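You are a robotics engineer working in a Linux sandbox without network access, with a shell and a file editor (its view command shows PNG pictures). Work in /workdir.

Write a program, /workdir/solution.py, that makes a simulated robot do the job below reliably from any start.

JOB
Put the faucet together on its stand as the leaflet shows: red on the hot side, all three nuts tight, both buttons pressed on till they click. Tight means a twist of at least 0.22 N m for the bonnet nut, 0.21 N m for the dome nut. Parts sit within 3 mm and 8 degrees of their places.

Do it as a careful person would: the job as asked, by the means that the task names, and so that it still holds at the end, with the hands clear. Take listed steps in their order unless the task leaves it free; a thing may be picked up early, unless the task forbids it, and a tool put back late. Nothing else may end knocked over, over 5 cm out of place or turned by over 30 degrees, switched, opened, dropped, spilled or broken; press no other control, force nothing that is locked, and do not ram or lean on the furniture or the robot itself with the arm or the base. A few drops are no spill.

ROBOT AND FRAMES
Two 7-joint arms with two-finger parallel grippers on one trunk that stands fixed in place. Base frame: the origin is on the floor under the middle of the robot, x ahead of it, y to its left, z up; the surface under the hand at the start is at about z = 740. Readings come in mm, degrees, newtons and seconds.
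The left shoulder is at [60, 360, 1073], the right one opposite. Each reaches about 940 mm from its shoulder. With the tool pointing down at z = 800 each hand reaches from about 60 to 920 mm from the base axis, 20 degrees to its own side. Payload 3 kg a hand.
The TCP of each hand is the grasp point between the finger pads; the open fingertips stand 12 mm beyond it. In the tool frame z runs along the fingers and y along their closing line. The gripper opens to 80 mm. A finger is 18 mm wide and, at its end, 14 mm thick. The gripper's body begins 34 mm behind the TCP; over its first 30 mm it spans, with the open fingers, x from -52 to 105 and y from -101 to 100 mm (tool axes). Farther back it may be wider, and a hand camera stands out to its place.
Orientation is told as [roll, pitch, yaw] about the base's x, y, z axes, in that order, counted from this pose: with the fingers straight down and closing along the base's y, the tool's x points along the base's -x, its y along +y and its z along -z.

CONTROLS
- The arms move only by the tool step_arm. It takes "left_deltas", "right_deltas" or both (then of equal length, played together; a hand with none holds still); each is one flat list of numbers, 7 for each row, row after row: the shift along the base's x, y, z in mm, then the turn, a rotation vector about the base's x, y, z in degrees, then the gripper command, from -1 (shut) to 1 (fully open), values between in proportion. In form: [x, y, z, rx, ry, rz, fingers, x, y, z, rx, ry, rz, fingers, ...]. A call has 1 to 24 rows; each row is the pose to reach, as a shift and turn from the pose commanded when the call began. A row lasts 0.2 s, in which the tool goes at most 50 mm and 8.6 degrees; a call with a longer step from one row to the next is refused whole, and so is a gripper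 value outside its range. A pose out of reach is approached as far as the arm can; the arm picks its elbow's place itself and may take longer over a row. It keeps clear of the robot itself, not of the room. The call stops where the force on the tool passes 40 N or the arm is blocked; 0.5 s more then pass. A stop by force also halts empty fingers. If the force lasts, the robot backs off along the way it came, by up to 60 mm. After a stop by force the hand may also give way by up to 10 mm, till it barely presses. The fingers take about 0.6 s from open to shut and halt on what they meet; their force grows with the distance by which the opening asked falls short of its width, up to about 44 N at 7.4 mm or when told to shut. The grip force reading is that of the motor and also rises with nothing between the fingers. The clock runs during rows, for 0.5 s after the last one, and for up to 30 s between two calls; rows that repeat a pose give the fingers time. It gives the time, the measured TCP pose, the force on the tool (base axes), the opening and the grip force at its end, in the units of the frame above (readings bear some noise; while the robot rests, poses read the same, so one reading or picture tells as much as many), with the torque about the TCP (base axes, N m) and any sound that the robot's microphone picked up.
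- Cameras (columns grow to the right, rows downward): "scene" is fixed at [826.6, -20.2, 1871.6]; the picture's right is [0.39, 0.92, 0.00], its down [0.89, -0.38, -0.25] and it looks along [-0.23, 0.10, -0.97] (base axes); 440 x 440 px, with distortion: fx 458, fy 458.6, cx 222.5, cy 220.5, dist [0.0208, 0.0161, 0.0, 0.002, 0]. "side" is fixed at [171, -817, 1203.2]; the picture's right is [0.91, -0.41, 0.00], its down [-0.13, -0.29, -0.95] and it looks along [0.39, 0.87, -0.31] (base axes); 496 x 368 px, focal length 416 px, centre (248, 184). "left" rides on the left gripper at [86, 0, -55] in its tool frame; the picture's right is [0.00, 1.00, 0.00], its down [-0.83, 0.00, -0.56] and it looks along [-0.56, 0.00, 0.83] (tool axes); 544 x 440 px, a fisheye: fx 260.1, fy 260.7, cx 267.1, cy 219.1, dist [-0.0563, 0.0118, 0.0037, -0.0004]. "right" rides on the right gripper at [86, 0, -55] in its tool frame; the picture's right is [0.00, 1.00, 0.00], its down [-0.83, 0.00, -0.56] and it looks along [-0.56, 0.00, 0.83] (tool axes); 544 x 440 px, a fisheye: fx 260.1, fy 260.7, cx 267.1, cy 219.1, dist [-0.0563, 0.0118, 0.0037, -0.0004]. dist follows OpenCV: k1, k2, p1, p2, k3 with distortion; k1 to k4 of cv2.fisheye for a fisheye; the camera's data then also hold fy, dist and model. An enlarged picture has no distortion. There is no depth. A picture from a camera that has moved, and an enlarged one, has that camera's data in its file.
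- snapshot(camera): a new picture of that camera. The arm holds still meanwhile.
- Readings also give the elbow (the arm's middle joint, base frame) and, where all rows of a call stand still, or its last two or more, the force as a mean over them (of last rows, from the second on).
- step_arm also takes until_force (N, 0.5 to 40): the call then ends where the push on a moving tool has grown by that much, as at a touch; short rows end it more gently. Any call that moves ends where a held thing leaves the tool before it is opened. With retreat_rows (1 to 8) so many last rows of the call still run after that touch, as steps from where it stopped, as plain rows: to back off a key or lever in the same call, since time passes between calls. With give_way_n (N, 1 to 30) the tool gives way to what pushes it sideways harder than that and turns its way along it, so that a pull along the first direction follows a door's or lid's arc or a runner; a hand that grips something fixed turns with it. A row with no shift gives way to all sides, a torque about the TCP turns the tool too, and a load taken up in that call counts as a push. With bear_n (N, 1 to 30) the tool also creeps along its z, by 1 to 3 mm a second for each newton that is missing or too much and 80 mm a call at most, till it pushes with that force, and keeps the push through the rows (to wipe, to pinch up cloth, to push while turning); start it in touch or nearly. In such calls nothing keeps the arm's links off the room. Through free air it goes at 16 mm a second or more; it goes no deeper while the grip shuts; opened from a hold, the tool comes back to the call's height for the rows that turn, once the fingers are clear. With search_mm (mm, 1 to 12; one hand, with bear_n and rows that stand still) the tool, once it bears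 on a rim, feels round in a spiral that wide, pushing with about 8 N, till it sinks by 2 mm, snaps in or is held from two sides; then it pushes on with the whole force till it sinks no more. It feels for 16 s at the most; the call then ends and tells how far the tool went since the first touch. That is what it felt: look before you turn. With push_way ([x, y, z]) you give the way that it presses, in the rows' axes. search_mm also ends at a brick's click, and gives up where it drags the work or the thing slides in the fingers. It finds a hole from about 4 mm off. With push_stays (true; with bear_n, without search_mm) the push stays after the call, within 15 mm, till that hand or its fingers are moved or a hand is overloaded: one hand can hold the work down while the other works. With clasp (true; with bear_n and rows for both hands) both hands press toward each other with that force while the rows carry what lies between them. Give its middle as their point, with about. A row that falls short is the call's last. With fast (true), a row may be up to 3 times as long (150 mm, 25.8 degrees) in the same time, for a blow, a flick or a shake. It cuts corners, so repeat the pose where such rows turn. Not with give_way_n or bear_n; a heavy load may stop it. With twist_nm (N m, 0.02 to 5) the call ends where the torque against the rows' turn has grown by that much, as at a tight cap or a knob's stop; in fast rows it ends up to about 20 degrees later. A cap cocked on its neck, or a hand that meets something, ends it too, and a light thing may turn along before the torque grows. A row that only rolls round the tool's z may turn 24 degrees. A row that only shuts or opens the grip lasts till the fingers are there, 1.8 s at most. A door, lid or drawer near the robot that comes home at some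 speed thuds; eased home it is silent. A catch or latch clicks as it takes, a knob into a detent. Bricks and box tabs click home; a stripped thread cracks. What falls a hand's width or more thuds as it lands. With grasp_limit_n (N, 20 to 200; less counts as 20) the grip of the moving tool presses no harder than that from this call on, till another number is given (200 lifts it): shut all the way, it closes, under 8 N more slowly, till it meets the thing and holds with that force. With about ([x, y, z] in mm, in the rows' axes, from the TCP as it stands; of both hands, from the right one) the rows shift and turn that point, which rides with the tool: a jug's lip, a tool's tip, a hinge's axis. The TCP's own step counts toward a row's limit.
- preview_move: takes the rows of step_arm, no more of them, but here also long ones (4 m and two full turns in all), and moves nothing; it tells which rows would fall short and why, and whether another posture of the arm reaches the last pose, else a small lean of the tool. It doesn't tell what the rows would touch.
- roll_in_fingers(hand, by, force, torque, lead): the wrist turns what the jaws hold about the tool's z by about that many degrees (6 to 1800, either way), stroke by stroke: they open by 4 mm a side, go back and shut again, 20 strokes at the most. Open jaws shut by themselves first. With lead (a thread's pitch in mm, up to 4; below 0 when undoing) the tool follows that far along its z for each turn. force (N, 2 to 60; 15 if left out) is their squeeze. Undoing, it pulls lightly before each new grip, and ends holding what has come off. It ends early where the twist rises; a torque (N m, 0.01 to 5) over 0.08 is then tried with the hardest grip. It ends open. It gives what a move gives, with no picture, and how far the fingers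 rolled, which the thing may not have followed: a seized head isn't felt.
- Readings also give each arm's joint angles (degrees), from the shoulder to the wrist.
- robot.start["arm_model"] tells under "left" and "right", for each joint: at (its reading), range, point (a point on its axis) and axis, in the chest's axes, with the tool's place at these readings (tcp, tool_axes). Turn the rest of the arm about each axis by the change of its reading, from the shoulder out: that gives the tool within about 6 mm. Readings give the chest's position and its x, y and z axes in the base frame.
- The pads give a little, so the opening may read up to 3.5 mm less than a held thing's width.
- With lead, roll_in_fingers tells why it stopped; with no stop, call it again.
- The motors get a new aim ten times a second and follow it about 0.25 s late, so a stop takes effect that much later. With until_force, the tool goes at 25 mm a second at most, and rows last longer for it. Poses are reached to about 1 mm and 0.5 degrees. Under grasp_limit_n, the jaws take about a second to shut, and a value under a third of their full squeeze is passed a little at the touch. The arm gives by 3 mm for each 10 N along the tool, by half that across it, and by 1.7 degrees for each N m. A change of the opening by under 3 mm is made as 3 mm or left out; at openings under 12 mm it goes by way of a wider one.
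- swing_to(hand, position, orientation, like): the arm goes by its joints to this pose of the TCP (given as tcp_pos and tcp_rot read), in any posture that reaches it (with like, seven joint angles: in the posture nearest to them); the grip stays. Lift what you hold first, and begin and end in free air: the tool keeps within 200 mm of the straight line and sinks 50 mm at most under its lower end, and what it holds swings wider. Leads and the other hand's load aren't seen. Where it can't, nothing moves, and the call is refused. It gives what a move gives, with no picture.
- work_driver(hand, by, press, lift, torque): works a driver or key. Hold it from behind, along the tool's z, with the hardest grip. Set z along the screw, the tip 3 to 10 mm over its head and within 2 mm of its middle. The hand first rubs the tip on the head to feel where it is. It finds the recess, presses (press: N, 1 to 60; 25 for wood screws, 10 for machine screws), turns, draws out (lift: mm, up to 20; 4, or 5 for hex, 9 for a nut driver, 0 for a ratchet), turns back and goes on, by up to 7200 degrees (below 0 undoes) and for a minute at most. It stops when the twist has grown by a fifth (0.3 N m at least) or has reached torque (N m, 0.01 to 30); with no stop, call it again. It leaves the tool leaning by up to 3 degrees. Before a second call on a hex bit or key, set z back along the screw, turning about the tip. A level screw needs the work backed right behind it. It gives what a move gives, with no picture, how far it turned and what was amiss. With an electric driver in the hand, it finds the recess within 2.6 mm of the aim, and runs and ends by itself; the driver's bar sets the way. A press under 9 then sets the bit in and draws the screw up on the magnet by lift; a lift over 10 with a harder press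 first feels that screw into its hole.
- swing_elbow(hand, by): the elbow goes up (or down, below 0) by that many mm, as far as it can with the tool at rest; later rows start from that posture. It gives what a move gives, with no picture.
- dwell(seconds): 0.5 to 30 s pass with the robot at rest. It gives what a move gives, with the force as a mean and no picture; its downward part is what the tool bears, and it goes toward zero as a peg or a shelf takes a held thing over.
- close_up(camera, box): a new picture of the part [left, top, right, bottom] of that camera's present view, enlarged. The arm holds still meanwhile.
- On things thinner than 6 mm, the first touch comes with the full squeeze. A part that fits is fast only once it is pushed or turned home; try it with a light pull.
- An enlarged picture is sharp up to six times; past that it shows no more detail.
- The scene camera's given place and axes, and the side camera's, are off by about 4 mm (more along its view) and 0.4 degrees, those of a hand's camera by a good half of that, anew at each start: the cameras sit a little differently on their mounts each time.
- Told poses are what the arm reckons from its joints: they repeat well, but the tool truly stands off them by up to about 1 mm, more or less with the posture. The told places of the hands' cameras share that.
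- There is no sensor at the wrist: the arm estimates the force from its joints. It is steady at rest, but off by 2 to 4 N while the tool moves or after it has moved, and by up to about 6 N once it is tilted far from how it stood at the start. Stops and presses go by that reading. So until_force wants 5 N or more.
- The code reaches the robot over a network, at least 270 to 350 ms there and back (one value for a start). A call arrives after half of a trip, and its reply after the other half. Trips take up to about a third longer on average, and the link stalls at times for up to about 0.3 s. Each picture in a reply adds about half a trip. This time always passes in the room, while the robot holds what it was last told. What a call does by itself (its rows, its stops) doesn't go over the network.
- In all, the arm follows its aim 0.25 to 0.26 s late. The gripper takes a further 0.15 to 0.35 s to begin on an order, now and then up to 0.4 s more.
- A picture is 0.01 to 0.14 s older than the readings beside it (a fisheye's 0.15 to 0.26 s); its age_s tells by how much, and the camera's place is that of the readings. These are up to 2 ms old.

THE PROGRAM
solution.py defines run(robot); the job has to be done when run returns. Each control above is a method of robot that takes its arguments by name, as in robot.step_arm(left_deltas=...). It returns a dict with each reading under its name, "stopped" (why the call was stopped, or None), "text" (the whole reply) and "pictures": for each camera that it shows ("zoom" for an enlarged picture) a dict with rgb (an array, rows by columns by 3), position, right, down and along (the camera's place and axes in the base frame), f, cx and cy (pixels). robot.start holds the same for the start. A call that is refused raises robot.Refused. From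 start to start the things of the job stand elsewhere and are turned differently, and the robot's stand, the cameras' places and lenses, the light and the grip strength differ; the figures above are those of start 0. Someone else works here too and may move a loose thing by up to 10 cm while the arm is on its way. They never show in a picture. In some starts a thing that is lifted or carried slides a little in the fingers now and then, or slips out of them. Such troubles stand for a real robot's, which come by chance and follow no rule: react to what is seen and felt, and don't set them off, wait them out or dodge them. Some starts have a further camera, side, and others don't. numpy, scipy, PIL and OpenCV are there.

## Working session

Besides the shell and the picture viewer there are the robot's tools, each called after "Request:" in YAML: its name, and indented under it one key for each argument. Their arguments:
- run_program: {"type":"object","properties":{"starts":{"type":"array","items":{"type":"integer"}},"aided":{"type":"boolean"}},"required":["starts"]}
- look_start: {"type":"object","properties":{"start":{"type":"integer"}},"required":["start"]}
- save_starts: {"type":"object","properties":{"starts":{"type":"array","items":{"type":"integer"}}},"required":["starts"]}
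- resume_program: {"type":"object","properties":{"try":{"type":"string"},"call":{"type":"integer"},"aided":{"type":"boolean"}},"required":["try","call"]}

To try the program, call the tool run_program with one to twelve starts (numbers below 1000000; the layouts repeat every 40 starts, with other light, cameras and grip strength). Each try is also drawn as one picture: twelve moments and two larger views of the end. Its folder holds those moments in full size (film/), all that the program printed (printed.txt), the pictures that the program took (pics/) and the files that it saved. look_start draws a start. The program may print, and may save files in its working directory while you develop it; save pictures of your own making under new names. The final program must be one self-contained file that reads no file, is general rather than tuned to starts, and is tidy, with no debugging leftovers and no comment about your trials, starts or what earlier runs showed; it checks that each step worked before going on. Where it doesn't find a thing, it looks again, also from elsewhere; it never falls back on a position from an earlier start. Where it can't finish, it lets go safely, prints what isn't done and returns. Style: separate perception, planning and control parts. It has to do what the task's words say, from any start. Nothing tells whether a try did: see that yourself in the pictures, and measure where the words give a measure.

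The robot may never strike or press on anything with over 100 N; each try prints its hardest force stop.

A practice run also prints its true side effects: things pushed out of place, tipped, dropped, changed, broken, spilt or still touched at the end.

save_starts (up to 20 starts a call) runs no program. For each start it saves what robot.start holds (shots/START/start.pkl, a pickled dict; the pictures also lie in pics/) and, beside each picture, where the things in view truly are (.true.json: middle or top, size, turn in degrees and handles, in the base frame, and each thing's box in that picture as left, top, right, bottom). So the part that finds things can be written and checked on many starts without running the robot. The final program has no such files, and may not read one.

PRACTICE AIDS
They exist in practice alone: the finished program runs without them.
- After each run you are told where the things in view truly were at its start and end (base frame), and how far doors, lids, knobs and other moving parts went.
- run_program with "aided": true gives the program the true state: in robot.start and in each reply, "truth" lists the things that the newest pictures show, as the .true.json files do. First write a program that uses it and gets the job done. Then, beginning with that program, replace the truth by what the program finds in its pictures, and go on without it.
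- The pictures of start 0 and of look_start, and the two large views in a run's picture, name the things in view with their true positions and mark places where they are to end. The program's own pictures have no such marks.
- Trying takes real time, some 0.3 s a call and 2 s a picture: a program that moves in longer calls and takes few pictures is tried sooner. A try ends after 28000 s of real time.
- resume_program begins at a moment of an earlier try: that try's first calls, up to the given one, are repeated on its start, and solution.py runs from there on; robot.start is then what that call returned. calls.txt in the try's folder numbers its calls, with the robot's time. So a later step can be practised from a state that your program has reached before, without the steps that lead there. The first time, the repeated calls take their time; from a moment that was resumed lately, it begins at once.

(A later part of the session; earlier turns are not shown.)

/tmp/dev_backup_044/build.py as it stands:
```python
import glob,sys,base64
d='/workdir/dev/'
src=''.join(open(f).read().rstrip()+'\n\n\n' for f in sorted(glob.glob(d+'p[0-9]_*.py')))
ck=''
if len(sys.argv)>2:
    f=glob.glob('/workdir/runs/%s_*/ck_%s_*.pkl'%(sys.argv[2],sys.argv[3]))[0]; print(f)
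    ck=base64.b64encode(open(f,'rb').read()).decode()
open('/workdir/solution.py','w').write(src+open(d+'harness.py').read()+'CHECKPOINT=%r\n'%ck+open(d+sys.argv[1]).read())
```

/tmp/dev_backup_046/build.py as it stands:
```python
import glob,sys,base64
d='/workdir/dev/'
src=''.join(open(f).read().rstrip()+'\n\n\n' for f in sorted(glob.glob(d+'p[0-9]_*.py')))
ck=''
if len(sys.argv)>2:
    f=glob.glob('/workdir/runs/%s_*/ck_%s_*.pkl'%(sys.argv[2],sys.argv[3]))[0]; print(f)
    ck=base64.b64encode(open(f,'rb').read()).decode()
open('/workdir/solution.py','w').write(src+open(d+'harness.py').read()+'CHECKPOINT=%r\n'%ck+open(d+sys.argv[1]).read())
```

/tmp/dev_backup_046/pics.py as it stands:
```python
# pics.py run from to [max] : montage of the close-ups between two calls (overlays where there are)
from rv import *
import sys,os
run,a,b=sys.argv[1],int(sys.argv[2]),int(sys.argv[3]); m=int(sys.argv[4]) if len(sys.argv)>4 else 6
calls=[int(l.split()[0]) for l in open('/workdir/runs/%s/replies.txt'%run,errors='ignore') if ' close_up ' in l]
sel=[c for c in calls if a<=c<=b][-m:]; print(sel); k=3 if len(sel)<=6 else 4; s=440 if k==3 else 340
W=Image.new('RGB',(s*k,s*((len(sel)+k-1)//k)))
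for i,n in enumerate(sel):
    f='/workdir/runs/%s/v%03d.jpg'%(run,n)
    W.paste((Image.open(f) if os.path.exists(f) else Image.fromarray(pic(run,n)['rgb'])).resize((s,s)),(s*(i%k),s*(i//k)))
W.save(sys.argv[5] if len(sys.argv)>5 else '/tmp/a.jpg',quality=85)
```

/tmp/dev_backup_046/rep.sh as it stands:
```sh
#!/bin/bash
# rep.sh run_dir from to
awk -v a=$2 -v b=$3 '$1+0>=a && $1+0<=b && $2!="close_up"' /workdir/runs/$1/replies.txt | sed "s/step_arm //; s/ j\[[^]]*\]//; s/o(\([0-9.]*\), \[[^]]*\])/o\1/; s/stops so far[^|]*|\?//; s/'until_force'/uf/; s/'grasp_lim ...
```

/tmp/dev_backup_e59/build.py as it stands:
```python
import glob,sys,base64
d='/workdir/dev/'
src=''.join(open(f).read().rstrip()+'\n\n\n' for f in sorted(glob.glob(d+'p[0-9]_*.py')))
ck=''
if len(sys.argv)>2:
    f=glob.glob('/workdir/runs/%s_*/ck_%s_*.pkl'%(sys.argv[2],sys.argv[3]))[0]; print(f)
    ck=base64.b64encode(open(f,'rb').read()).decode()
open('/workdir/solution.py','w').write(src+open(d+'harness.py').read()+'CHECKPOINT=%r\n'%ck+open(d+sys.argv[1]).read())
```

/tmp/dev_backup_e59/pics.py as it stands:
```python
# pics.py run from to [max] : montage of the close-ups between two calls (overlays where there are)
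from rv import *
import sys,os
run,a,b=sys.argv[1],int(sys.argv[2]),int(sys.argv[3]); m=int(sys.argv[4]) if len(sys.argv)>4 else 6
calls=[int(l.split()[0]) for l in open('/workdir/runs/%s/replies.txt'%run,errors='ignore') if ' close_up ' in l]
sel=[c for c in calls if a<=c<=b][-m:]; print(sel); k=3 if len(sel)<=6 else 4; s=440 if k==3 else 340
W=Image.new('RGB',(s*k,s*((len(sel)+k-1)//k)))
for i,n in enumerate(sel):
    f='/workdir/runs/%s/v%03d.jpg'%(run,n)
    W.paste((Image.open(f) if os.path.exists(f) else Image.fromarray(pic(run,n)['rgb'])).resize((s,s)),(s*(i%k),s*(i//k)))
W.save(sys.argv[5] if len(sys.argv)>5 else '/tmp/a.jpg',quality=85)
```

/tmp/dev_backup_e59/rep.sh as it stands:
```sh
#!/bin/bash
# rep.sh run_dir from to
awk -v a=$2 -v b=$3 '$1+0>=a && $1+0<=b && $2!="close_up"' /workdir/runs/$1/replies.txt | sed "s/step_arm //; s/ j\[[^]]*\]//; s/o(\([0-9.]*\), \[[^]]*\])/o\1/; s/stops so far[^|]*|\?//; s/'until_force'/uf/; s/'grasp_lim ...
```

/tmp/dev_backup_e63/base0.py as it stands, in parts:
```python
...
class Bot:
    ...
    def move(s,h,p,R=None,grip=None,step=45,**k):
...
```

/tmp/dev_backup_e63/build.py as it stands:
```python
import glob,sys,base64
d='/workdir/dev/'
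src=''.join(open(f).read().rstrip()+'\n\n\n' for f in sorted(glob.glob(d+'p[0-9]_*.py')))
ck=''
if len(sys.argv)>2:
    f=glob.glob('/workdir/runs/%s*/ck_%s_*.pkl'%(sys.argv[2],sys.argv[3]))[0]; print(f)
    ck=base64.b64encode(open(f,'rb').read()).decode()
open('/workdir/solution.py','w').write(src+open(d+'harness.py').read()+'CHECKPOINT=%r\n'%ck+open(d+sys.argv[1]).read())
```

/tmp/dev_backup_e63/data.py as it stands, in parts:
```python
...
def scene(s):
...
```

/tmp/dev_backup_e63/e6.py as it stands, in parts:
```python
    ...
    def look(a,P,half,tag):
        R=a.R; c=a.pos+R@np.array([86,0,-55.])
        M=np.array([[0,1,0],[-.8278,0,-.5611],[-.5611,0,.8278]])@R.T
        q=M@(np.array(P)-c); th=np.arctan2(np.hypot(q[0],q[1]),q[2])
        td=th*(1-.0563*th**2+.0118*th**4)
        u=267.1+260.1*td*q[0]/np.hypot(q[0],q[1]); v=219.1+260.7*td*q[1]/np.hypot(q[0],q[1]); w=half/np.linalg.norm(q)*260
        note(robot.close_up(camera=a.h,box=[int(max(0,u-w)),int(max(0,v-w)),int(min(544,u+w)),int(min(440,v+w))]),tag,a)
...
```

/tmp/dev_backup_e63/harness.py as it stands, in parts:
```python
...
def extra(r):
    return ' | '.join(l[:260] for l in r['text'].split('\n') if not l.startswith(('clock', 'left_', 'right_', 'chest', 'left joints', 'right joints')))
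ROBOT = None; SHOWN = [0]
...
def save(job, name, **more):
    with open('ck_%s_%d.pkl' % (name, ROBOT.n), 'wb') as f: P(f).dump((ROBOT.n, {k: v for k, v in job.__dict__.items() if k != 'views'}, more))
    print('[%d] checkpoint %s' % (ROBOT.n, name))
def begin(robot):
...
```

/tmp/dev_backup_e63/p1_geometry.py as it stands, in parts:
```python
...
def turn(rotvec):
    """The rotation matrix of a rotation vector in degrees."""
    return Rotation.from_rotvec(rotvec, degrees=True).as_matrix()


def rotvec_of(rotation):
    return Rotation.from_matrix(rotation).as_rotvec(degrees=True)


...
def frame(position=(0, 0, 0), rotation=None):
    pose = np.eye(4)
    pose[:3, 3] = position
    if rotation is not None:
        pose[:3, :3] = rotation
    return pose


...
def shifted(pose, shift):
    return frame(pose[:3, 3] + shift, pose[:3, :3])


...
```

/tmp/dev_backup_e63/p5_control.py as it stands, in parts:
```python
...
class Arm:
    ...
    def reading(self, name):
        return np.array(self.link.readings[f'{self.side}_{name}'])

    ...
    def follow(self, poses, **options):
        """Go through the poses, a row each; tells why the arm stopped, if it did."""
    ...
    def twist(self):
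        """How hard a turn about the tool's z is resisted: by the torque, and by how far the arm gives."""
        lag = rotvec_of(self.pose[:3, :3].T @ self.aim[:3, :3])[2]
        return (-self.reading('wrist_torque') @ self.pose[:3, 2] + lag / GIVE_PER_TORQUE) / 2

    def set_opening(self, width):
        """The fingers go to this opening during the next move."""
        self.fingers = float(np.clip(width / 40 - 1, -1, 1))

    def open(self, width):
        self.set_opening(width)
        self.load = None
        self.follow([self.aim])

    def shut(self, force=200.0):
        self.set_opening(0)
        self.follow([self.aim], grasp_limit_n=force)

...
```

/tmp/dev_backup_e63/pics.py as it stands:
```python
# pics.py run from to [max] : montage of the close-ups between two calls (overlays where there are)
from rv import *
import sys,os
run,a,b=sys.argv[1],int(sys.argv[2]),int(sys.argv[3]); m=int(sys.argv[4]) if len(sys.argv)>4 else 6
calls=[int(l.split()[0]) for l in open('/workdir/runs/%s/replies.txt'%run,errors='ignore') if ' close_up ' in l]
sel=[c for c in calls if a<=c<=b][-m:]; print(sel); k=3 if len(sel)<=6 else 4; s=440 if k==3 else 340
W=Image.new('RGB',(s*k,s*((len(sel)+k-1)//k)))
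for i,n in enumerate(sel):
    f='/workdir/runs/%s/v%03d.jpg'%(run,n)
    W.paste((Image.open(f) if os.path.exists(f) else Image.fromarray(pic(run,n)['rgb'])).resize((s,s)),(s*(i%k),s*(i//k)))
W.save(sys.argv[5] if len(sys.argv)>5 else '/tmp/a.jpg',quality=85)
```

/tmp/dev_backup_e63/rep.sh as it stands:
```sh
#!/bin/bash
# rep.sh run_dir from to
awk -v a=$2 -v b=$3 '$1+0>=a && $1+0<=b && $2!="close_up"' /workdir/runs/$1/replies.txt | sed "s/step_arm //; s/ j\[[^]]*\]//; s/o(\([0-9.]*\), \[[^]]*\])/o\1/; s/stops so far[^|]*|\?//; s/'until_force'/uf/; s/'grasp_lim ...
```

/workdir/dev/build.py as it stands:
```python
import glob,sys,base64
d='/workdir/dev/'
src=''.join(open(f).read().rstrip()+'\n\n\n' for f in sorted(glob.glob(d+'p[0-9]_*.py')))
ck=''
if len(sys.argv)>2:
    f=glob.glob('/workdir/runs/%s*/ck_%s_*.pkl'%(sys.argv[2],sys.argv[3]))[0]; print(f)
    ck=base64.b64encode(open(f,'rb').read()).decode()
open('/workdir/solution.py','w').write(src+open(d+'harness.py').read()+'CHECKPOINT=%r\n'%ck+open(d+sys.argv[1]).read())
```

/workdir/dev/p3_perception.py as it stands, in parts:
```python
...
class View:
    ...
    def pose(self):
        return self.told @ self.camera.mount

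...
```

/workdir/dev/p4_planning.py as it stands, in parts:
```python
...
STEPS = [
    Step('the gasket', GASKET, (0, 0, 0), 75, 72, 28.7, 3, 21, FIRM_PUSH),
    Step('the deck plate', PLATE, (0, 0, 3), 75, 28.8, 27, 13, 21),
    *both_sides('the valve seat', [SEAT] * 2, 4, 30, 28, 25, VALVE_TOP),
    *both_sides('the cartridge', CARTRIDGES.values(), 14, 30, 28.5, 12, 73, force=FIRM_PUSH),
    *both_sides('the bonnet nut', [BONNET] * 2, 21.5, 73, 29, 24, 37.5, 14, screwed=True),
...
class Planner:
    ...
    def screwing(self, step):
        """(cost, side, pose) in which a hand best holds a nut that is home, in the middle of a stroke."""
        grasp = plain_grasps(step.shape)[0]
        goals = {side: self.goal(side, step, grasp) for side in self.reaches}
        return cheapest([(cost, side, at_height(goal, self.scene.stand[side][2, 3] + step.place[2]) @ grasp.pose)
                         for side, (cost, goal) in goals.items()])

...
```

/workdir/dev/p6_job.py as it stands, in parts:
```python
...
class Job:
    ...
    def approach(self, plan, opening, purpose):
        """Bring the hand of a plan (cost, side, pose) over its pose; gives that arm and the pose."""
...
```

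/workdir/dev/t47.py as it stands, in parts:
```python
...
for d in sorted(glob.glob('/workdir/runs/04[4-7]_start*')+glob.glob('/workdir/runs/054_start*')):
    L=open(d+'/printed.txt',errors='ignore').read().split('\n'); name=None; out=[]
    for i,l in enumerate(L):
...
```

View /tmp/a.jpg

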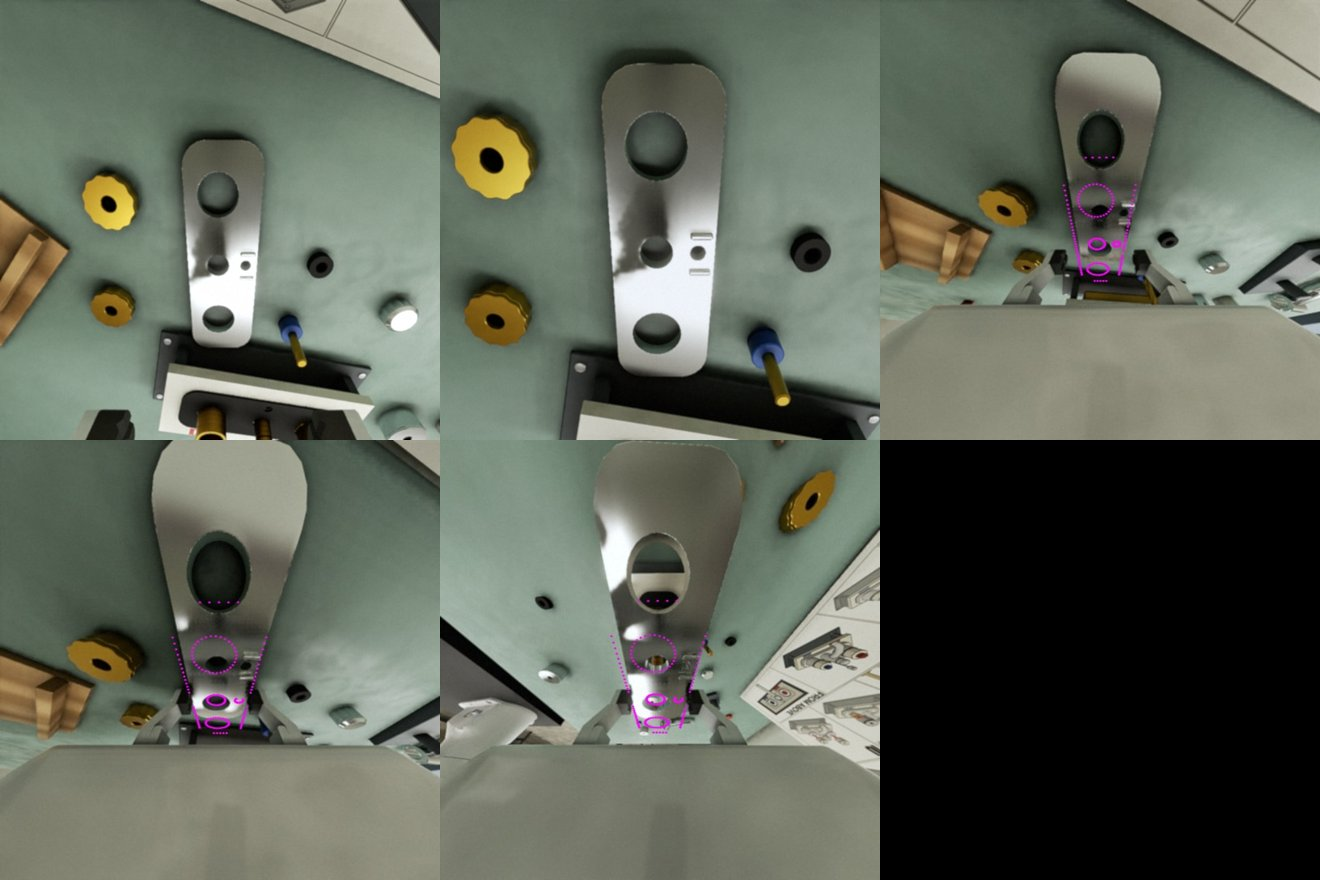

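```bash
cd /workdir/runs; grep -a "located" 046_*/printed.txt 054_*/printed.txt | sed 's/\/printed.txt//; s/@\[[^]]*\] y[-0-9.]* //' | cut -c1-140 | head -90
```

```text
046_start11:[213]   located valve seatt0.0 s0.39 0.56 err [1.2 1.  1. ] tilt 0
046_start14:[212]   located valve seatt0.0 s0.50 0.12 err [-0.  -0.6 -0.7] tilt 0
046_start14:[262]   located valve seatt0.0 s0.43 0.00 ERR [50.9 80.8  0.4] tilt 0
046_start14:[406]   located blue cartridge/sidet90.0 s0.75 0.75 err [-1.  -2.2 -0.1] tilt 90
046_start14:[408]   located blue cartridge/sidet90.0 s0.73 0.73 err [-1.3 -2.3  0.3] tilt 90
046_start14:[411]   located blue cartridge/sidet90.0 s0.75 0.80 err [-1.  -1.7 -0.1] tilt 90
046_start17:[819]   located spoutt93.8 s0.31 0.32 err [523.9 332.3   7.8] tilt 23
046_start17:[825]   located spoutt91.4 s0.32 0.38 err [523.4 331.3  10.3] tilt 23
046_start17:[827]   located spoutt90.7 s0.23 0.25 err [522.2 331.6   9.9] tilt 23
054_start12:[116]   located deck platet0.0 s0.53 0.18 ERR [ -6.8 -52.8   0.1] tilt 0
054_start14:[1238]   located lift rod/sidet134.5 s0.00 0.01 ERR [-445.9 -314.1   16.6] tilt 3
054_start17:[177]   located valve seatt0.0 s0.49 0.11 ERR [ 16.5 -53.6   0.4] tilt 0
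054_start41:[111]   located deck platet1.8 s0.56 0.26 ERR [-38.6  -5.    3.6] tilt 0
054_start41:[274]   located deck platet7.0 s0.18 0.33 ERR [  2.8 -49.2  -0.9] tilt 0
054_start42:[970]   located trim sleevet0.0 s0.46 0.02 ERR [-81.   40.9  -1.4] tilt 0
```

```bash
cd /workdir/runs; grep -a "in hand.* s0\.[0-4]" 046_*/printed.txt 054_*/printed.txt | grep -av "valve seat.*s0.4\|054_start41.*plate" | sed 's/\/printed.txt//; s/@\[[^]]*\] y[-0-9.]* //' | cut -c1-150 | head -60
```

```text
046_start10:[212] shut in handlet0.0 s0.76 red cartridge@[903.4 338.8 740. ] y-0.0 t0.0 s0.69 trim sleeve@[832.1 -41.5 740. ] y0.0 t0.0 s0.41
046_start14:[116]   in hand deck platet2.2 s0.27 shift [ 2.74 -0.2   2.16] turn 1.89 ERR [0.8 1.7 6.1] tilt 4
046_start14:[244]   in hand valve seatt0.0 s0.36 shift [-0.12  1.01  0.06] turn 0.00 err [-0.5 -1.5 -0.2] tilt 0
046_start14:[709]   in hand spoutt45.2 s0.49 shift [ 0.51  1.64 -1.53] turn 0.48 err [ 7.8 -3.9 -4.3] tilt 45
046_start14:[741] shut in handle/sidet90.0 s0.30
046_start16:[209]   in hand valve seatt0.1 s0.36 shift [-0.13 -0.63  0.04] turn 0.00 err [-0.9  1.7  0.2] tilt 0
046_start17:[112]   in hand deck platet2.4 s0.37 shift [-1.55 -0.14  3.53] turn 2.41 ERR [-3.  -2.2  2.3] tilt 4
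054_start12:[249] shut in handlet0.0 s0.71 blue cartridge@[827.4 132.4 740. ] y-0.0 t0.0 s0.46 trim sleeve@[810.5  50.7 740. ] y0.0 t0.0 s0.44
054_start14:[1152]   in hand lift rodt2.7 s0.48 shift [ 6.02 -0.25 -0.17] turn 3.14 ERR [-1.6 -2.9 10.7] tilt 1
054_start14:[1156]   in hand lift rodt0.2 s0.46 shift [ 0.1  -0.02  0.59] turn 0.09 ERR [-1.6 -3.4 10.3] tilt 2
054_start14:[1163]   in hand lift rodt0.2 s0.49 shift [0.45 0.37 0.73] turn 0.27 ERR [-1.7 -2.5 10.2] tilt 2
054_start17:[1293]   in hand handlet0.1 s0.26 shift [-0.    0.   -1.07] turn 0.00 ERR [ 0.3 -1.   7.4] tilt 0
054_start17:[1308]   in hand handlet0.3 s0.23 shift [-0.   -0.    0.33] turn 0.00 ERR [ 0.8 -1.7  7. ] tilt 0
054_start19:[152]   in hand valve seatt0.0 s0.36 shift [ 0.05  0.   -0.03] turn 0.00 err [-0.8 -0.1  0.5] tilt 0
054_start43:[255]   in hand trim sleevet0.1 s0.17 shift [-0.01 -0.   -0.84] turn 0.00 ERR [16.3 15.7 30.3] tilt 1
```

```bash
cd /workdir/dev; grep -a "^\[2[3-9][0-9]\]" /workdir/runs/054_start43/printed.txt | cut -c1-170 | head -24; ./rep.sh 054_start43 243 258 200 20; python pics.py 054_start43 244 256 6; grep -a "^\[1[12][0-9][0-9]\]" /workdir/runs/054_start14/printed.txt | cut -c1-150 | head -40
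```

```text
[233]   gripped 18.60 39.2
[234] set down at [458.68 119.69 755.83]
[239]     drive [ 0.27 -0.23  2.99] [-0.7 -1.9  6.9]
[242] pick trim sleeve@[ 871.7 -464.8  740. ] y0.0 t0.0 s0.59 right yaw 7 lean 28 cost 5.21
[252]   gripped 43.80 38.6
[253]   in hand trim sleeve@[ 872.7 -465.1  740.6] y0.0 t0.0 s0.82 shift [-0.    0.    0.17] turn 0.00 err [-0.3 -0.1  0.6] tilt 0
[255]   in hand trim sleeve@[ 872.3 -465.3  771.3] y-0.0 t0.1 s0.17 shift [-0.01 -0.   -0.84] turn 0.00 ERR [16.3 15.7 30.3] tilt 1
[255] set down at [410. -20. 740.]
[256] TROUBLE stops so far: 1, the hardest at 42 N | stopped in row 1 (right hand): the held thing left the tool; the commanded pose is now the measured one
[277] survey; missing [] 3
[277] shut in spout@[458.7 119.7 755.8] y-60.0 t90.0 s0.00 trim sleeve@[ 854.7 -480.3  740. ] y-0.0 t0.0 s0.65
[277] pick spout@[458.7 119.7 755.8] y-60.0 t90.0 s0.00 right yaw 128 lean 3 cost 1.92
[286]   gripped 18.70 39.1
[287] set down at [458.68  39.69 755.83]
[291]     drive [-0.31  0.08  3.1 ] [-0.2  0.2  2. ]
[293] pick trim sleeve@[ 854.7 -480.3  740. ] y-0.0 t0.0 s0.65 right yaw 0 lean 20 cost 4.58
243 r rows20 [434.9,-562.3,94.8,34.6,-12.4,-126,0.4] {} -> [842.7,-431.1,912.8] [-4.1,-26.4,16.2] F[0,-1.9,0.2] o56.6 
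244 r rows1 [25.6,-33.1,0,3.8,-1,-6.7,0.4] {} -> [868,-463.6,913.2] [0.1,-28.2,7.6] F[-0.6,-0.2,0.2] o56.6 
247 r rows4 [1.6,-1.5,-122.2,-0.1,0.1,-0.1,0.4] {} -> [870.2,-467.4,790.3] [-0.1,-28,7.7] F[0.3,-0.4,0.3] o56.6 
249 r rows1 [-0.8,0.9,1.2,0.1,0,-0.1,0.4] {} -> [869.4,-466.8,791.2] [-0.1,-28,7.6] F[0.1,-1,-0.6] o56.6 
250 r rows5 [-0.1,0.6,-19.1,0.1,0,-0,0.4] {uf: 12} -> [868.5,-465.2,772.2] [-0.1,-28,7.7] F[0.6,-1.3,0.7] o56.6 
252 r rows1 [0,0,0,0,0,0,-1] {G} -> [868.6,-465.6,772.4] [0,-28,7.3] F[0.7,-0.7,0.2] o43.8 
254 r rows2 [0,0,30,0,0,0,-1] {} -> [868.6,-465.8,802.3] [0,-27.9,7.3] F[-0.4,-1.6,-0.2] o44.5 
256 r rows19 [-456.5,442.8,126.7,0.1,-0,119.9,-1] {} -> [869.1,-465.4,813.7] [0,-28,7.3] F[0.1,-1.5,-0.4] o0  stopped in row 1 (right hand): the held thing left the tool; the commanded pose is now the
257 l rows1 [-0.2,0,-0.2,0.1,-0.1,-0,-0.1] {} -> [380.9,520.1,1059.6] [-0.1,0.2,0] F[-0.2,1.5,0.1] o36.4 
258 r rows1 [0,0,0,0,0,0,-0.9] {} -> [869.1,-465.5,813.5] [0,-28,7.3] F[0,-1.5,-0.6] o4 
[245, 246, 248, 251, 253, 255]
[1103]   in hand blue button@[625.4  47.5 877.3] y29.4 t0.0 s0.82 shift [-0.13  0.   -0.2 ] turn 0.00 err [ 0.3 -1.5  0.8] tilt 0
[1109]   aligned 2 [ 0.2  -0.16  0.34] [ 0.   -0.   -0.07]
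[1117]     drive [ 0.6  -0.06  0.74] [ 3.9 -4.4 10.5]
[1118]   sank to 69.94 [0. 0. 0.]
[1126]     drive [ 1.   -0.06  0.54] [ -1.9 -11.2  27. ]
[1127]   released at 67.04 clicks 2
[1135]     drive [0.56 0.11 4.9 ] [ 1.1 -2.8 10.6]
[1137]   pressed the button on the cold side right 1.00 clicks 2 err [-0.4 -1.  -0.5] tilt 0
[1137] checkpoint step16
[1137] pick lift rod@[700.7 -61.6 752. ] y-0.4 t0.0 s0.00 right yaw 67 lean 0 cost 2.90
[1146]   gripped 13.90 44.5
[1148]   in hand lift rod@[701.2 -57.9 751.8] y-0.5 t0.5 s0.68 shift [-0.02 -0.14  0.23] turn 0.00 err [-0.1 -0.4 -0.2] tilt 0
[1152]   in hand lift rod@[699.6 -64.4 897.8] y-0.6 t2.7 s0.48 shift [ 6.02 -0.25 -0.17] turn 3.14 ERR [-1.6 -2.9 10.7] tilt 1
[1156]   in hand lift rod@[646.3  99.6 876.3] y-7.7 t0.2 s0.46 shift [ 0.1  -0.02  0.59] turn 0.09 ERR [-1.6 -3.4 10.3] tilt 2
[1157]   off [0.68 0.57 6.04] [0.22 0.1  0.05]
[1158]   off [0.48 0.67 5.94] [ 0.27 -0.62  0.12]
[1158] TROUBLE 
[1160]   off [ -1.4   -1.1  -11.18] [-0.38  0.34 -0.09]
[1163]   in hand lift rod@[647.4  99.2 897.2] y-7.8 t0.2 s0.49 shift [0.45 0.37 0.73] turn 0.27 ERR [-1.7 -2.5 10.2] tilt 2
[1163] set down at [700.7  -61.56 752.  ]
[1167]   in hand lift rod@[699.4 -62.3 812.5] y-0.5 t0.7 s0.56 shift [ 0.1   0.81 -0.19] turn 0.49 ERR [-1.1 -3.6 10.5] tilt 3
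[1169]     drive [ 0.2   0.15 12.78] [-0.7  2.1  0.2]
[1202] strays lift rod/side@[1061.  -177.6  766.1] y-173.4 t63.2 s0.32 ERR [322.6 -85.1 -17.7] tilt 3
[1202] survey; missing [] 3
[1202] TROUBLE 1.11 times; it has an f, cx and cy of its own
[1234] strays lift rod/side@[ 280.6 -341.8  867.1] y-17.8 t134.6 s0.34 ERR [-443.9 -315.3   16.4] tilt 3
[1234] survey; missing [] 3
[1234] pick lift rod/side@[ 280.6 -341.8  867.1] y-17.8 t134.6 s0.34 right yaw -142 lean 66 cost 48.40
[1238]   located lift rod/side@[ 279.5 -341.1  867.2] y-18.7 t134.5 s0.00 0.01 ERR [-445.9 -314.1   16.6] tilt 3
[1238] TROUBLE 2.36 times; it has an f, cx and cy of its own
[1254]   refused it found no way there; nothing moved
[1254]   unwound [-138.5  -44.9  112.    83.3   41.6   79.9  -28.2] [-138.5  -44.9  112.    83.3   41.6   79.9  -28.2]
[1255]   unwound [-138.5  -44.9  112.    83.3   41.6   79.9  -28.2] [ 10.6  13.1 -18.9  98.1   4.5  70.   -9.6]
[1274] strays lift rod/side@[ 696.2 -564.8  840.8] y-82.5 t132.5 s0.31 ERR [ -42.3 -522.2   -8.4] tilt 3
[1274] survey; missing [] 3
[1274] pick lift rod/side@[ 696.2 -564.8  840.8] y-82.5 t132.5 s0.31 right yaw 9 lean 17 cost 50.99
[1278] TROUBLE 1.18 times; it has an f, cx and cy of its own
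```

View /tmp/a.jpg

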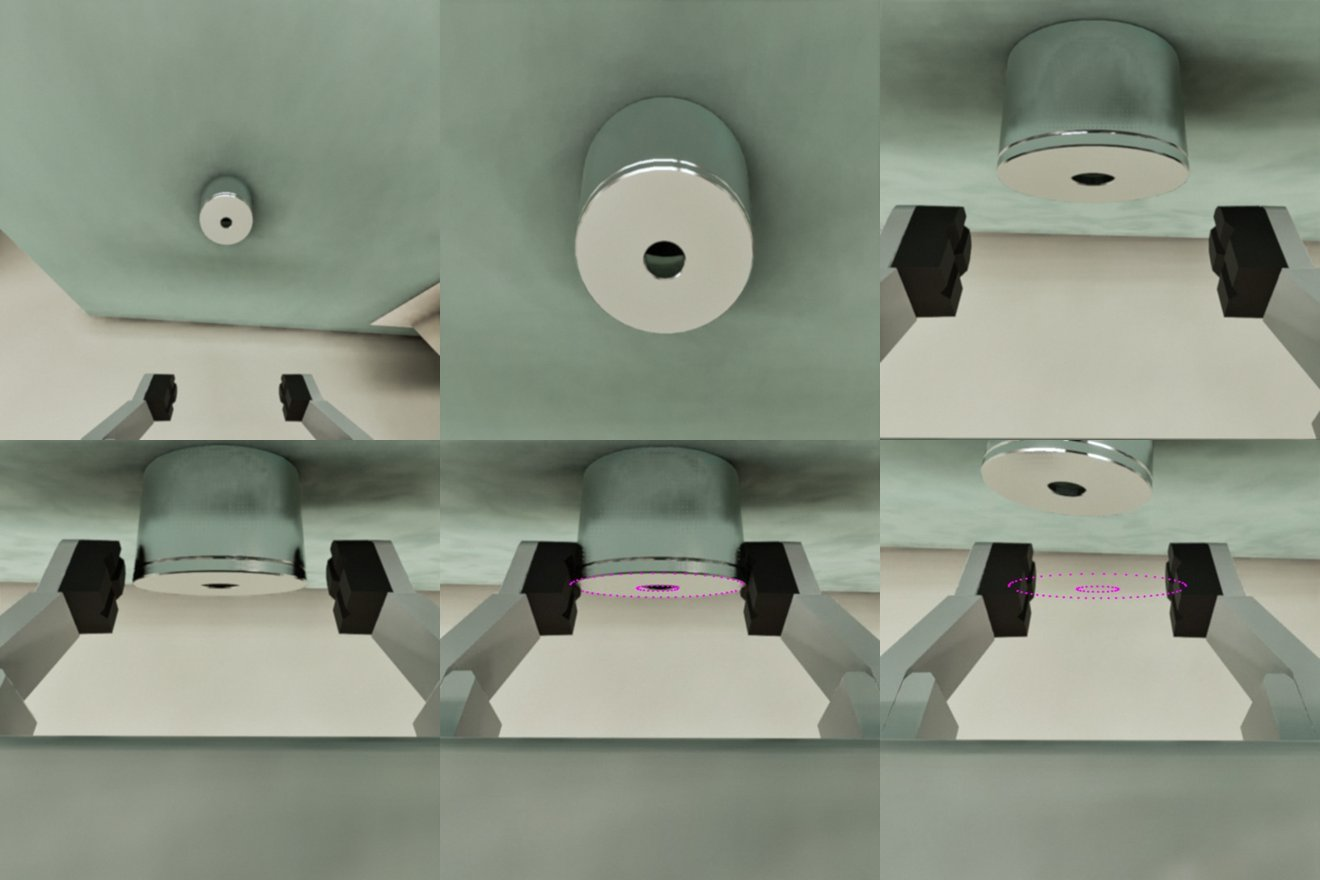

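```bash
cd /workdir/dev; grep -a "^\[\(9[0-9][0-9]\|8[6-9][0-9]\|11[0-8][0-9]\)\]" /workdir/runs/054_start17/printed.txt | grep -av drive | cut -c1-170 | head -30; grep -a "^100[0-9] " /workdir/runs/054_start17/replies.txt | cut -c1-330 | head -5; ls /workdir/runs/054_start17/; head -c 600 /workdir/runs/054_start17/calls.txt
```

```text
[861]   in hand spout@[626.8  97.4 876.6] y0.7 t4.2 s0.77 shift [ 1.55  0.51 -0.1 ] turn 4.45 err [ 0.4 -1.1 -3. ] tilt 3
[865]   aligned 1 [-0.08  0.2   0.01] [-0.18 -0.1  -0.03]
[873]   sank to 14.91 [0. 0. 0.]
[875]   released at 14.51 clicks 0
[886]   pressed the spout left 0.30 clicks 0 err [ 2.1 -1.6 -1.9] tilt 2
[886] checkpoint step9
[886] pick dome nut@[ 748.6 -295.2  740. ] y0.0 t0.0 s0.67 right yaw 45 lean 0 cost 2.39
[896]   gripped 27.00 25.6
[897]   in hand dome nut@[ 749.3 -294.6  741.2] y0.0 t0.1 s0.74 shift [-0.2   0.   -0.07] turn 0.00 
[901]   in hand dome nut@[625.1  98.5 876.8] y44.8 t0.0 s0.77 shift [-0.16 -0.    0.16] turn 0.00 
[903]   aligned 0 [0.07 0.32 0.69] [-0.    0.   -0.04]
[907]   sank to 72.89 [0. 0. 0.]
[912]   released at 72.89 clicks 0
[920]   pressed the dome nut left 9.00 clicks 0 
[1170]   tight 2700 of 2160.00 [ 0.04 -0.11  0.09  0.01  0.02 -0.07  0.1   0.07 -0.04 -0.12  0.14  0.08] idle 0.10 -0.08 0.13
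[1178]   pressed the dome nut left -0.00 clicks 0 
[1178] checkpoint step10
[1178] pick trim sleeve@[410.  80. 740.] y90.0 t0.0 s0.00 left yaw -120 lean 0 cost 2.23
[1187]   gripped 44.40 25.8
[1188]   in hand trim sleeve@[409.8  79.8 741.3] y90.0 t0.0 s0.79 shift [-0.07 -0.   -0.32] turn 0.00 err [-0.2  0.8  1.3] tilt 0
1000 step_arm l rows1 [0.0, 0.0, 0.0, 0.0, 0.0, 0.0, -0.1] {} -> [625.1, 100.4, 870.3] [0.0, -0.1, -105.3] F[1.1, -2.5, -0.6] o37.2 j[15, 28, 10, 111, -7, 41, -76] stops so far: 1, the hardest at 40 N
1001 step_arm l rows4 [0.0, 0.0, 0.0, -0.0, 0.0, 90.0, -0.1] {'fast': True} -> [623.9, 100.1, 870.4] [-0.2, 0.1, -14.8] F[0.8, -2.4, -3.1] o37.2 j[31, 28, -7, 112, 5, 41, 6] stops so far: 1, the hardest at 40 N
1002 step_arm l rows1 [0.5, -0.1, 0.1, 0.1, -0.1, 0.0, -1.0] {'grasp_limit_n': 200.0} -> [624.1, 100.1, 870.8] [-0.1, 0.2, -15.1] F[-3.2, -2.0, -0.9] o27.2 j[31, 28, -7, 111, 5, 41, 6] stops so far: 1, the hardest at 40 N
1003 step_arm l rows12 [0.0, 0.0, -0.4, 0.0, -0.0, -90.0, -1.0] {} -> [625.1, 100.8, 870.3] [0.1, 0.1, -105.3] F[-0.5, -0.1, -2.0] o27.2 j[15, 28, 10, 111, -7, 41, -76] stops so far: 1, the hardest at 40 N
1004 step_arm l rows1 [0.0, 0.0, 0.0, 0.0, 0.0, 0.0, -0.1] {} -> [625.2, 100.8, 870.4] [0.1, 0.1, -105.2] F[1.6, -2.0, -2.1] o37.2 j[15, 28, 10, 111, -7, 41, -76] stops so far: 1, the hardest at 40 N
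calls.txt
ck_step10_1178.pkl
ck_step11_1215.pkl
ck_step12_1248.pkl
ck_step13_1278.pkl
ck_step14_1341.pkl
ck_step15_1385.pkl
ck_step16_1420.pkl
ck_step17_1468.pkl
ck_step1_106.pkl
ck_step2_170.pkl
ck_step3_235.pkl
ck_step4_267.pkl
ck_step5_436.pkl
ck_step6_473.pkl
ck_step7_626.pkl
ck_step8_824.pkl
ck_step9_886.pkl
film
film.png
pics
printed.txt
replies.txt
solution.py
v053.jpg
v057.jpg
v117.jpg
v1188.jpg
v119.jpg
v1192.jpg
v1226.jpg
v123.jpg
v1230.jpg
v1259.jpg
v1263.jpg
v1289.jpg
v1293.jpg
v1308.jpg
v1319.jpg
v1352.jpg
v1356.jpg
v138.jpg
v1396.jpg
v1400.jpg
v142.jpg
v1431.jpg
v1435.jpg
v1439.jpg
v177.jpg
v208.jpg
v212.jpg
v245.jpg
v249.jpg
v278.jpg
v280.jpg
v283.jpg
v326.jpg
v328.jpg
v331.jpg
v346.jpg
v348.jpg
v351.jpg
v368.jpg
v404.jpg
v408.jpg
v446.jpg
v450.jpg
v484.jpg
v488.jpg
v662.jpg
v666.jpg
v839.jpg
v841.jpg
v847.jpg
v861.jpg
v897.jpg
v901.jpg
1 2.7 s step_arm
2 4.2 s step_arm
3 4.6 s close_up
4 6.9 s step_arm
5 7.2 s close_up
6 9.6 s step_arm
7 9.9 s close_up
8 12.0 s step_arm
9 12.4 s close_up
10 16.0 s step_arm
11 18.4 s step_arm
12 18.7 s close_up
13 20.9 s step_arm
14 21.3 s close_up
15 24.5 s step_arm
16 24.9 s close_up
17 27.6 s step_arm
18 27.9 s close_up
19 34.2 s step_arm
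20 34.5 s close_up
21 36.9 s step_arm
22 37.2 s close_up
23 40.8 s step_arm
24 41.2 s close_up
25 42.8 s step_arm
26 43.1 s close_up
27 46.3 s step_arm
28 46.6 s close_up
29 48.0 s step_arm
30 48.4 s close_up
31 54.3 s step_arm
32 55.7 s step_arm
33 59.0 
```

```bash
cd /workdir/runs; grep -la "roll_in_fingers" */calls.txt | head; for d in $(grep -la "roll_in_fingers" */calls.txt | head -4); do grep -a -i "roll\|twist" $(dirname $d)/printed.txt | cut -c1-420 | head -6; done; grep -a "tight" 04[4-6]*/printed.txt | sed 's/\/printed.txt//' | grep -a " of 2[0-9][0-9][0-9]" | cut -c1-170 | head -24; for d in 04[4-6]* 054*; do echo -n "$d:"; grep -a gripped $d/printed.txt | tail -1 | awk '{printf $NF" "}'; done
```

```text
027_start0/calls.txt
[236] {'by': 360, 'force': 20, 'torque': 0.3, 'lead': 1.5} h [-11.5   51.11  23.16] y-125.5 F [-4.7  4.3  1.9] T [-0.22 -0.15 -0.19] o 53.7 stops so far: 1, the hardest at 60 N | stopped: the force on the tool passed its limit at 60 N (the readings are from after the stop); the commanded pose is now the measured one | fingers rolled: 170.0 | strokes: 2
[238] {'by': 1440, 'force': 20, 'torque': 0.3, 'lead': 1.5} h [-9.33 52.73 23.96] y-127.6 F [-0.8  0.7  2.6] T [-0.3  -0.02  0.08] o 51.9 stops so far: 2, the hardest at 60 N | stopped: the force on the tool passed its limit at 40 N (the readings are from after the stop); the commanded pose is now the measured one | fingers rolled: 60.0 | strokes: 1
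044_start4:[788]   tight 2392.50 of 2208.00 [0.15 0.02 0.08 0.26 0.13 0.23 0.18 0.29 0.28 0.05 0.03 0.35] -0.01 0.12
044_start5:[854]   tight 2167.50 of 2208.00 [-0.08 -0.09 -0.11 -0.08 -0.16 -0.07 -0.08 -0.07 -0.03  0.16  0.31  0.35] -0.08 0.06
044_start6:[763]   tight 2205.00 of 2184.00 [-0.03  0.   -0.01  0.13 -0.03  0.11  0.22  0.29  0.11  0.01  0.13  0.36] -0.07 0.09
044_start8:[930]   tight 2250.00 of 2160.00 [ 0.11 -0.01  0.06  0.13  0.05  0.   -0.07  0.22  0.21 -0.   -0.03  0.31] -0.08 0.10
045_start0:[829]   tight 2190.00 of 2184.00 [-0.03  0.01 -0.01 -0.12 -0.07 -0.03  0.06  0.14  0.16  0.44  0.36  0.18] -0.09 0.07
045_start11:[855]   tight 2190.00 of 2184.00 [-0.2  -0.14 -0.2  -0.19 -0.1   0.01  0.04  0.19 -0.03  0.16  0.15  0.02] -0.19 0.09
045_start13:[791]   tight 2182.50 of 2256.00 [-0.14 -0.25 -0.1  -0.19 -0.14 -0.19 -0.12  0.06  0.21  0.21  0.17 -0.  ] -0.16 0.07
045_start16:[834]   tight 2197.50 of 2136.00 [-0.1   0.07 -0.03  0.03  0.17  0.25  0.11  0.18  0.39  0.23  0.07  0.22] -0.04 0.08
045_start7:[887]   tight 2190.00 of 2136.00 [-0.06 -0.08 -0.09 -0.06 -0.01  0.13  0.28  0.08  0.19  0.29  0.23  0.14] -0.09 0.09
045_start9:[824]   tight 2212.50 of 2208.00 [-0.12 -0.08  0.06  0.1   0.09  0.13  0.01  0.    0.24  0.21 -0.09 -0.1 ] -0.12 0.09
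046_start10:[1022]   tight 2212.50 of 2136.00 [-0.12 -0.05 -0.02  0.01 -0.1   0.22  0.21  0.09  0.1   0.21  0.05  0.03] -0.10 0.09
046_start11:[920]   tight 2197.50 of 2136.00 [-0.14 -0.24 -0.21 -0.22 -0.01  0.08 -0.   -0.1   0.17  0.15  0.05 -0.07] -0.21 0.08
046_start14:[955]   tight 2190.00 of 2280.00 [-0.17 -0.12 -0.14 -0.2  -0.06  0.1   0.13 -0.02 -0.18  0.27  0.1  -0.05] -0.16 0.08
046_start16:[909]   tight 2257.50 of 2136.00 [0.33 0.11 0.09 0.07 0.25 0.06 0.04 0.05 0.24 0.34 0.19 0.15] -0.00 0.09
046_start18:[817]   tight 2182.50 of 2232.00 [-0.1  -0.06  0.01 -0.02 -0.08 -0.05 -0.12 -0.    0.15  0.39  0.18  0.13] -0.12 0.07
044_start4:41.0 044_start5:31.7 044_start6:30.7 044_start7:35.4 044_start8:31.0 044_start9:31.2 045_start0:43.6 045_start10:23.4 045_start11:31.1 045_start12:23.6 045_start13:37.7 045_start16:34.8 045_start7:35.4 045_start9:30.8 046_start10:23.0 046_start11:31.0 046_start12:24.7 046_start14:43.5 046_start15:39.1 046_start16:35.3 046_start17:26.6 046_start18:44.3 046_start19:31.7 054_start12:24.2 054_start14:44.1 054_start15:38.9 054_start17:25.9 054_start19:32.2 054_start41:37.3 054_start42:24.3 054_start43:39.1 054_start47:41.1 
```

```bash
cd /workdir/dev; cat > x44.py <<'EOF'
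def run(robot):
    job, m = begin(robot); step = STEPS[9]; width = 28
    arm, home = job.approach(job.planner.screwing(step), width + 9, 'x')
    top = job.scene.stand[arm.side][:3, 3] + Z * 75
    def shot(tag):
        arm.set_opening(50); arm.move(shifted(home, Z * 30)); v = arm.look(top, 22); Image.fromarray(v.rgb.astype(np.uint8)).save('d_%s.png' % tag)
        pickle.dump((v.pose, v.focal, v.centre, job.scene.stand[arm.side]), open('d_%s.pkl' % tag, 'wb')); arm.set_opening(width + 9); arm.move(home)
    def at(a): return home @ frame(rotation=turn(Z * (a - 45)))
    shot('0')
    for k, tq in enumerate((0.21, 0.3, 0.6)):
        r = ROBOT.roll_in_fingers(hand=arm.side, by=60, force=60, torque=tq, lead=1.5); job.link.readings.update(r); arm.aim = arm.commanded = arm.pose
        print(tq, extra(r)[:600]); arm.open(width + 9); shot('r%d' % k)
    for k in range(3):
        arm.move(at(0)); arm.shut(); arm.follow([at(a) for a in (24, 48, 72, 90)], fast=True); print('fast', arm.twist(), arm.opening); arm.open(width + 9)
    shot('fast')
    for lo, st in ((0, 2.5), (0, 2.5)):
        arm.move(at(0)); dry = []
        for a in np.arange(st, 61, st): arm.follow([at(a)]); dry.append(arm.twist())
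        arm.move(at(0)); arm.shut(); T = []
        for a in np.arange(st, 61, st): arm.follow([at(a)]); T.append((-arm.reading('wrist_torque') @ arm.pose[:3, 2], rotvec_of(arm.pose[:3, :3].T @ arm.aim[:3, :3])[2] / 1.7, arm.opening))
        print('dry', np.array(dry), np.mean(dry)); print(np.array(T).T); arm.open(width + 9)
    shot('end')
EOF
python build.py x44.py 054_start17 step10
```

```text
/workdir/runs/054_start17/ck_step10_1178.pkl
```

Request:
resume_program:
  try: "054_start17"
  call: 1178
  aided: true

```text
start 17: the program crashed; ended at 2016 s after 1 calls; force stops 1, the hardest at 40 N; side effects: none; picture: runs/055_start17/film.png
truly, at the start (base frame, mm): deck gasket middle [710.0, 374.0, 759.0], turned -65.0 degrees; deck plate middle [850.0, 459.0, 757.0], turned 5.0 degrees; valve seat middle [724.0, 204.0, 745.0], turned 73.0 degrees; red cartridge middle [587.0, 442.0, 770.0], turned -51.0 degrees; trim sleeve middle [480.0, 117.0, 755.0], turned 16.0 degrees; faucet handle middle [809.0, 31.0, 752.0], turned -127.0 degrees; valve seat middle [537.0, 1.0, 745.0], turned -92.0 degrees; blue cartridge middle [801.0, 147.0, 770.0], turned 77.0 degrees; trim sleeve middle [550.0, -281.0, 755.0], turned -168.0 degrees; faucet handle middle [628.0, -371.0, 752.0], turned 171.0 degrees; faucet spout middle [398.0, -67.0, 753.0], turned -163.0 degrees; lift rod middle [721.0, -131.0, 810.0], turned -77.0 degrees; bonnet nut middle [514.0, 424.0, 748.0], turned 69.0 degrees; red index button middle [896.0, -230.0, 745.0], turned -177.0 degrees; bonnet nut middle [728.0, 71.0, 748.0], turned 1.0 degrees; blue index button middle [528.0, -134.0, 745.0], turned 96.0 degrees
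truly, at the end (base frame, mm): deck gasket middle [629.0, 100.0, 792.0], turned -90.0 degrees; deck plate middle [629.0, 99.0, 800.0], turned -90.0 degrees; valve seat middle [624.0, 49.0, 799.0], turned 157.0 degrees; red cartridge middle [625.0, 150.0, 833.0], turned -77.0 degrees; trim sleeve middle [410.0, 79.0, 755.0], turned 16.0 degrees; faucet handle middle [450.0, 200.0, 752.0], turned 165.0 degrees; valve seat middle [625.0, 152.0, 799.0], turned -113.0 degrees; blue cartridge middle [625.0, 49.0, 833.0], turned 78.0 degrees; trim sleeve middle [550.0, -281.0, 755.0], turned -168.0 degrees; faucet handle middle [628.0, -371.0, 752.0], turned 171.0 degrees; faucet spout middle [550.0, 105.0, 784.0], turned 174.0 degrees; lift rod middle [721.0, -131.0, 810.0], turned -77.0 degrees; bonnet nut middle [625.0, 151.0, 820.0], turned -6.0 degrees; red index button middle [430.0, -179.0, 745.0], turned -85.0 degrees; bonnet nut middle [625.0, 49.0, 819.0], turned 76.0 degrees; blue index button middle [528.0, -134.0, 745.0], turned 96.0 degrees
[1179]   off [-214.2   -19.18   -6.1 ] [  0.11  -0.1  -59.82]
Traceback (most recent call last):
  File "solution.py", line 2403, in run
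    arm, home = job.approach(job.planner.screwing(step), width + 9, 'x')
                ~~~~~~~~~~~~^^^^^^^^^^^^^^^^^^^^^^^^^^^^^^^^^^^^^^^^^^^^
  File "solution.py", line 2141, in approach
    arm.travel(shifted(tool, Z * 75))
    ~~~~~~~~~~^^^^^^^^^^^^^^^^^^^^^^^
  File "solution.py", line 1716, in travel
    self.move(*[at_height(self.aim, height)] * bool(self.aim[2, 3] < height), over)
    ~~~~~~~~~^^^^^^^^^^^^^^^^^^^^^^^^^^^^^^^^^^^^^^^^^^^^^^^^^^^^^^^^^^^^^^^^^^^^^^
  File "solution.py", line 1679, in move
    raise Shortfall(f'the {self.side} arm fell short of a pose')
<run_path>.Shortfall: the left arm fell short of a pose
```

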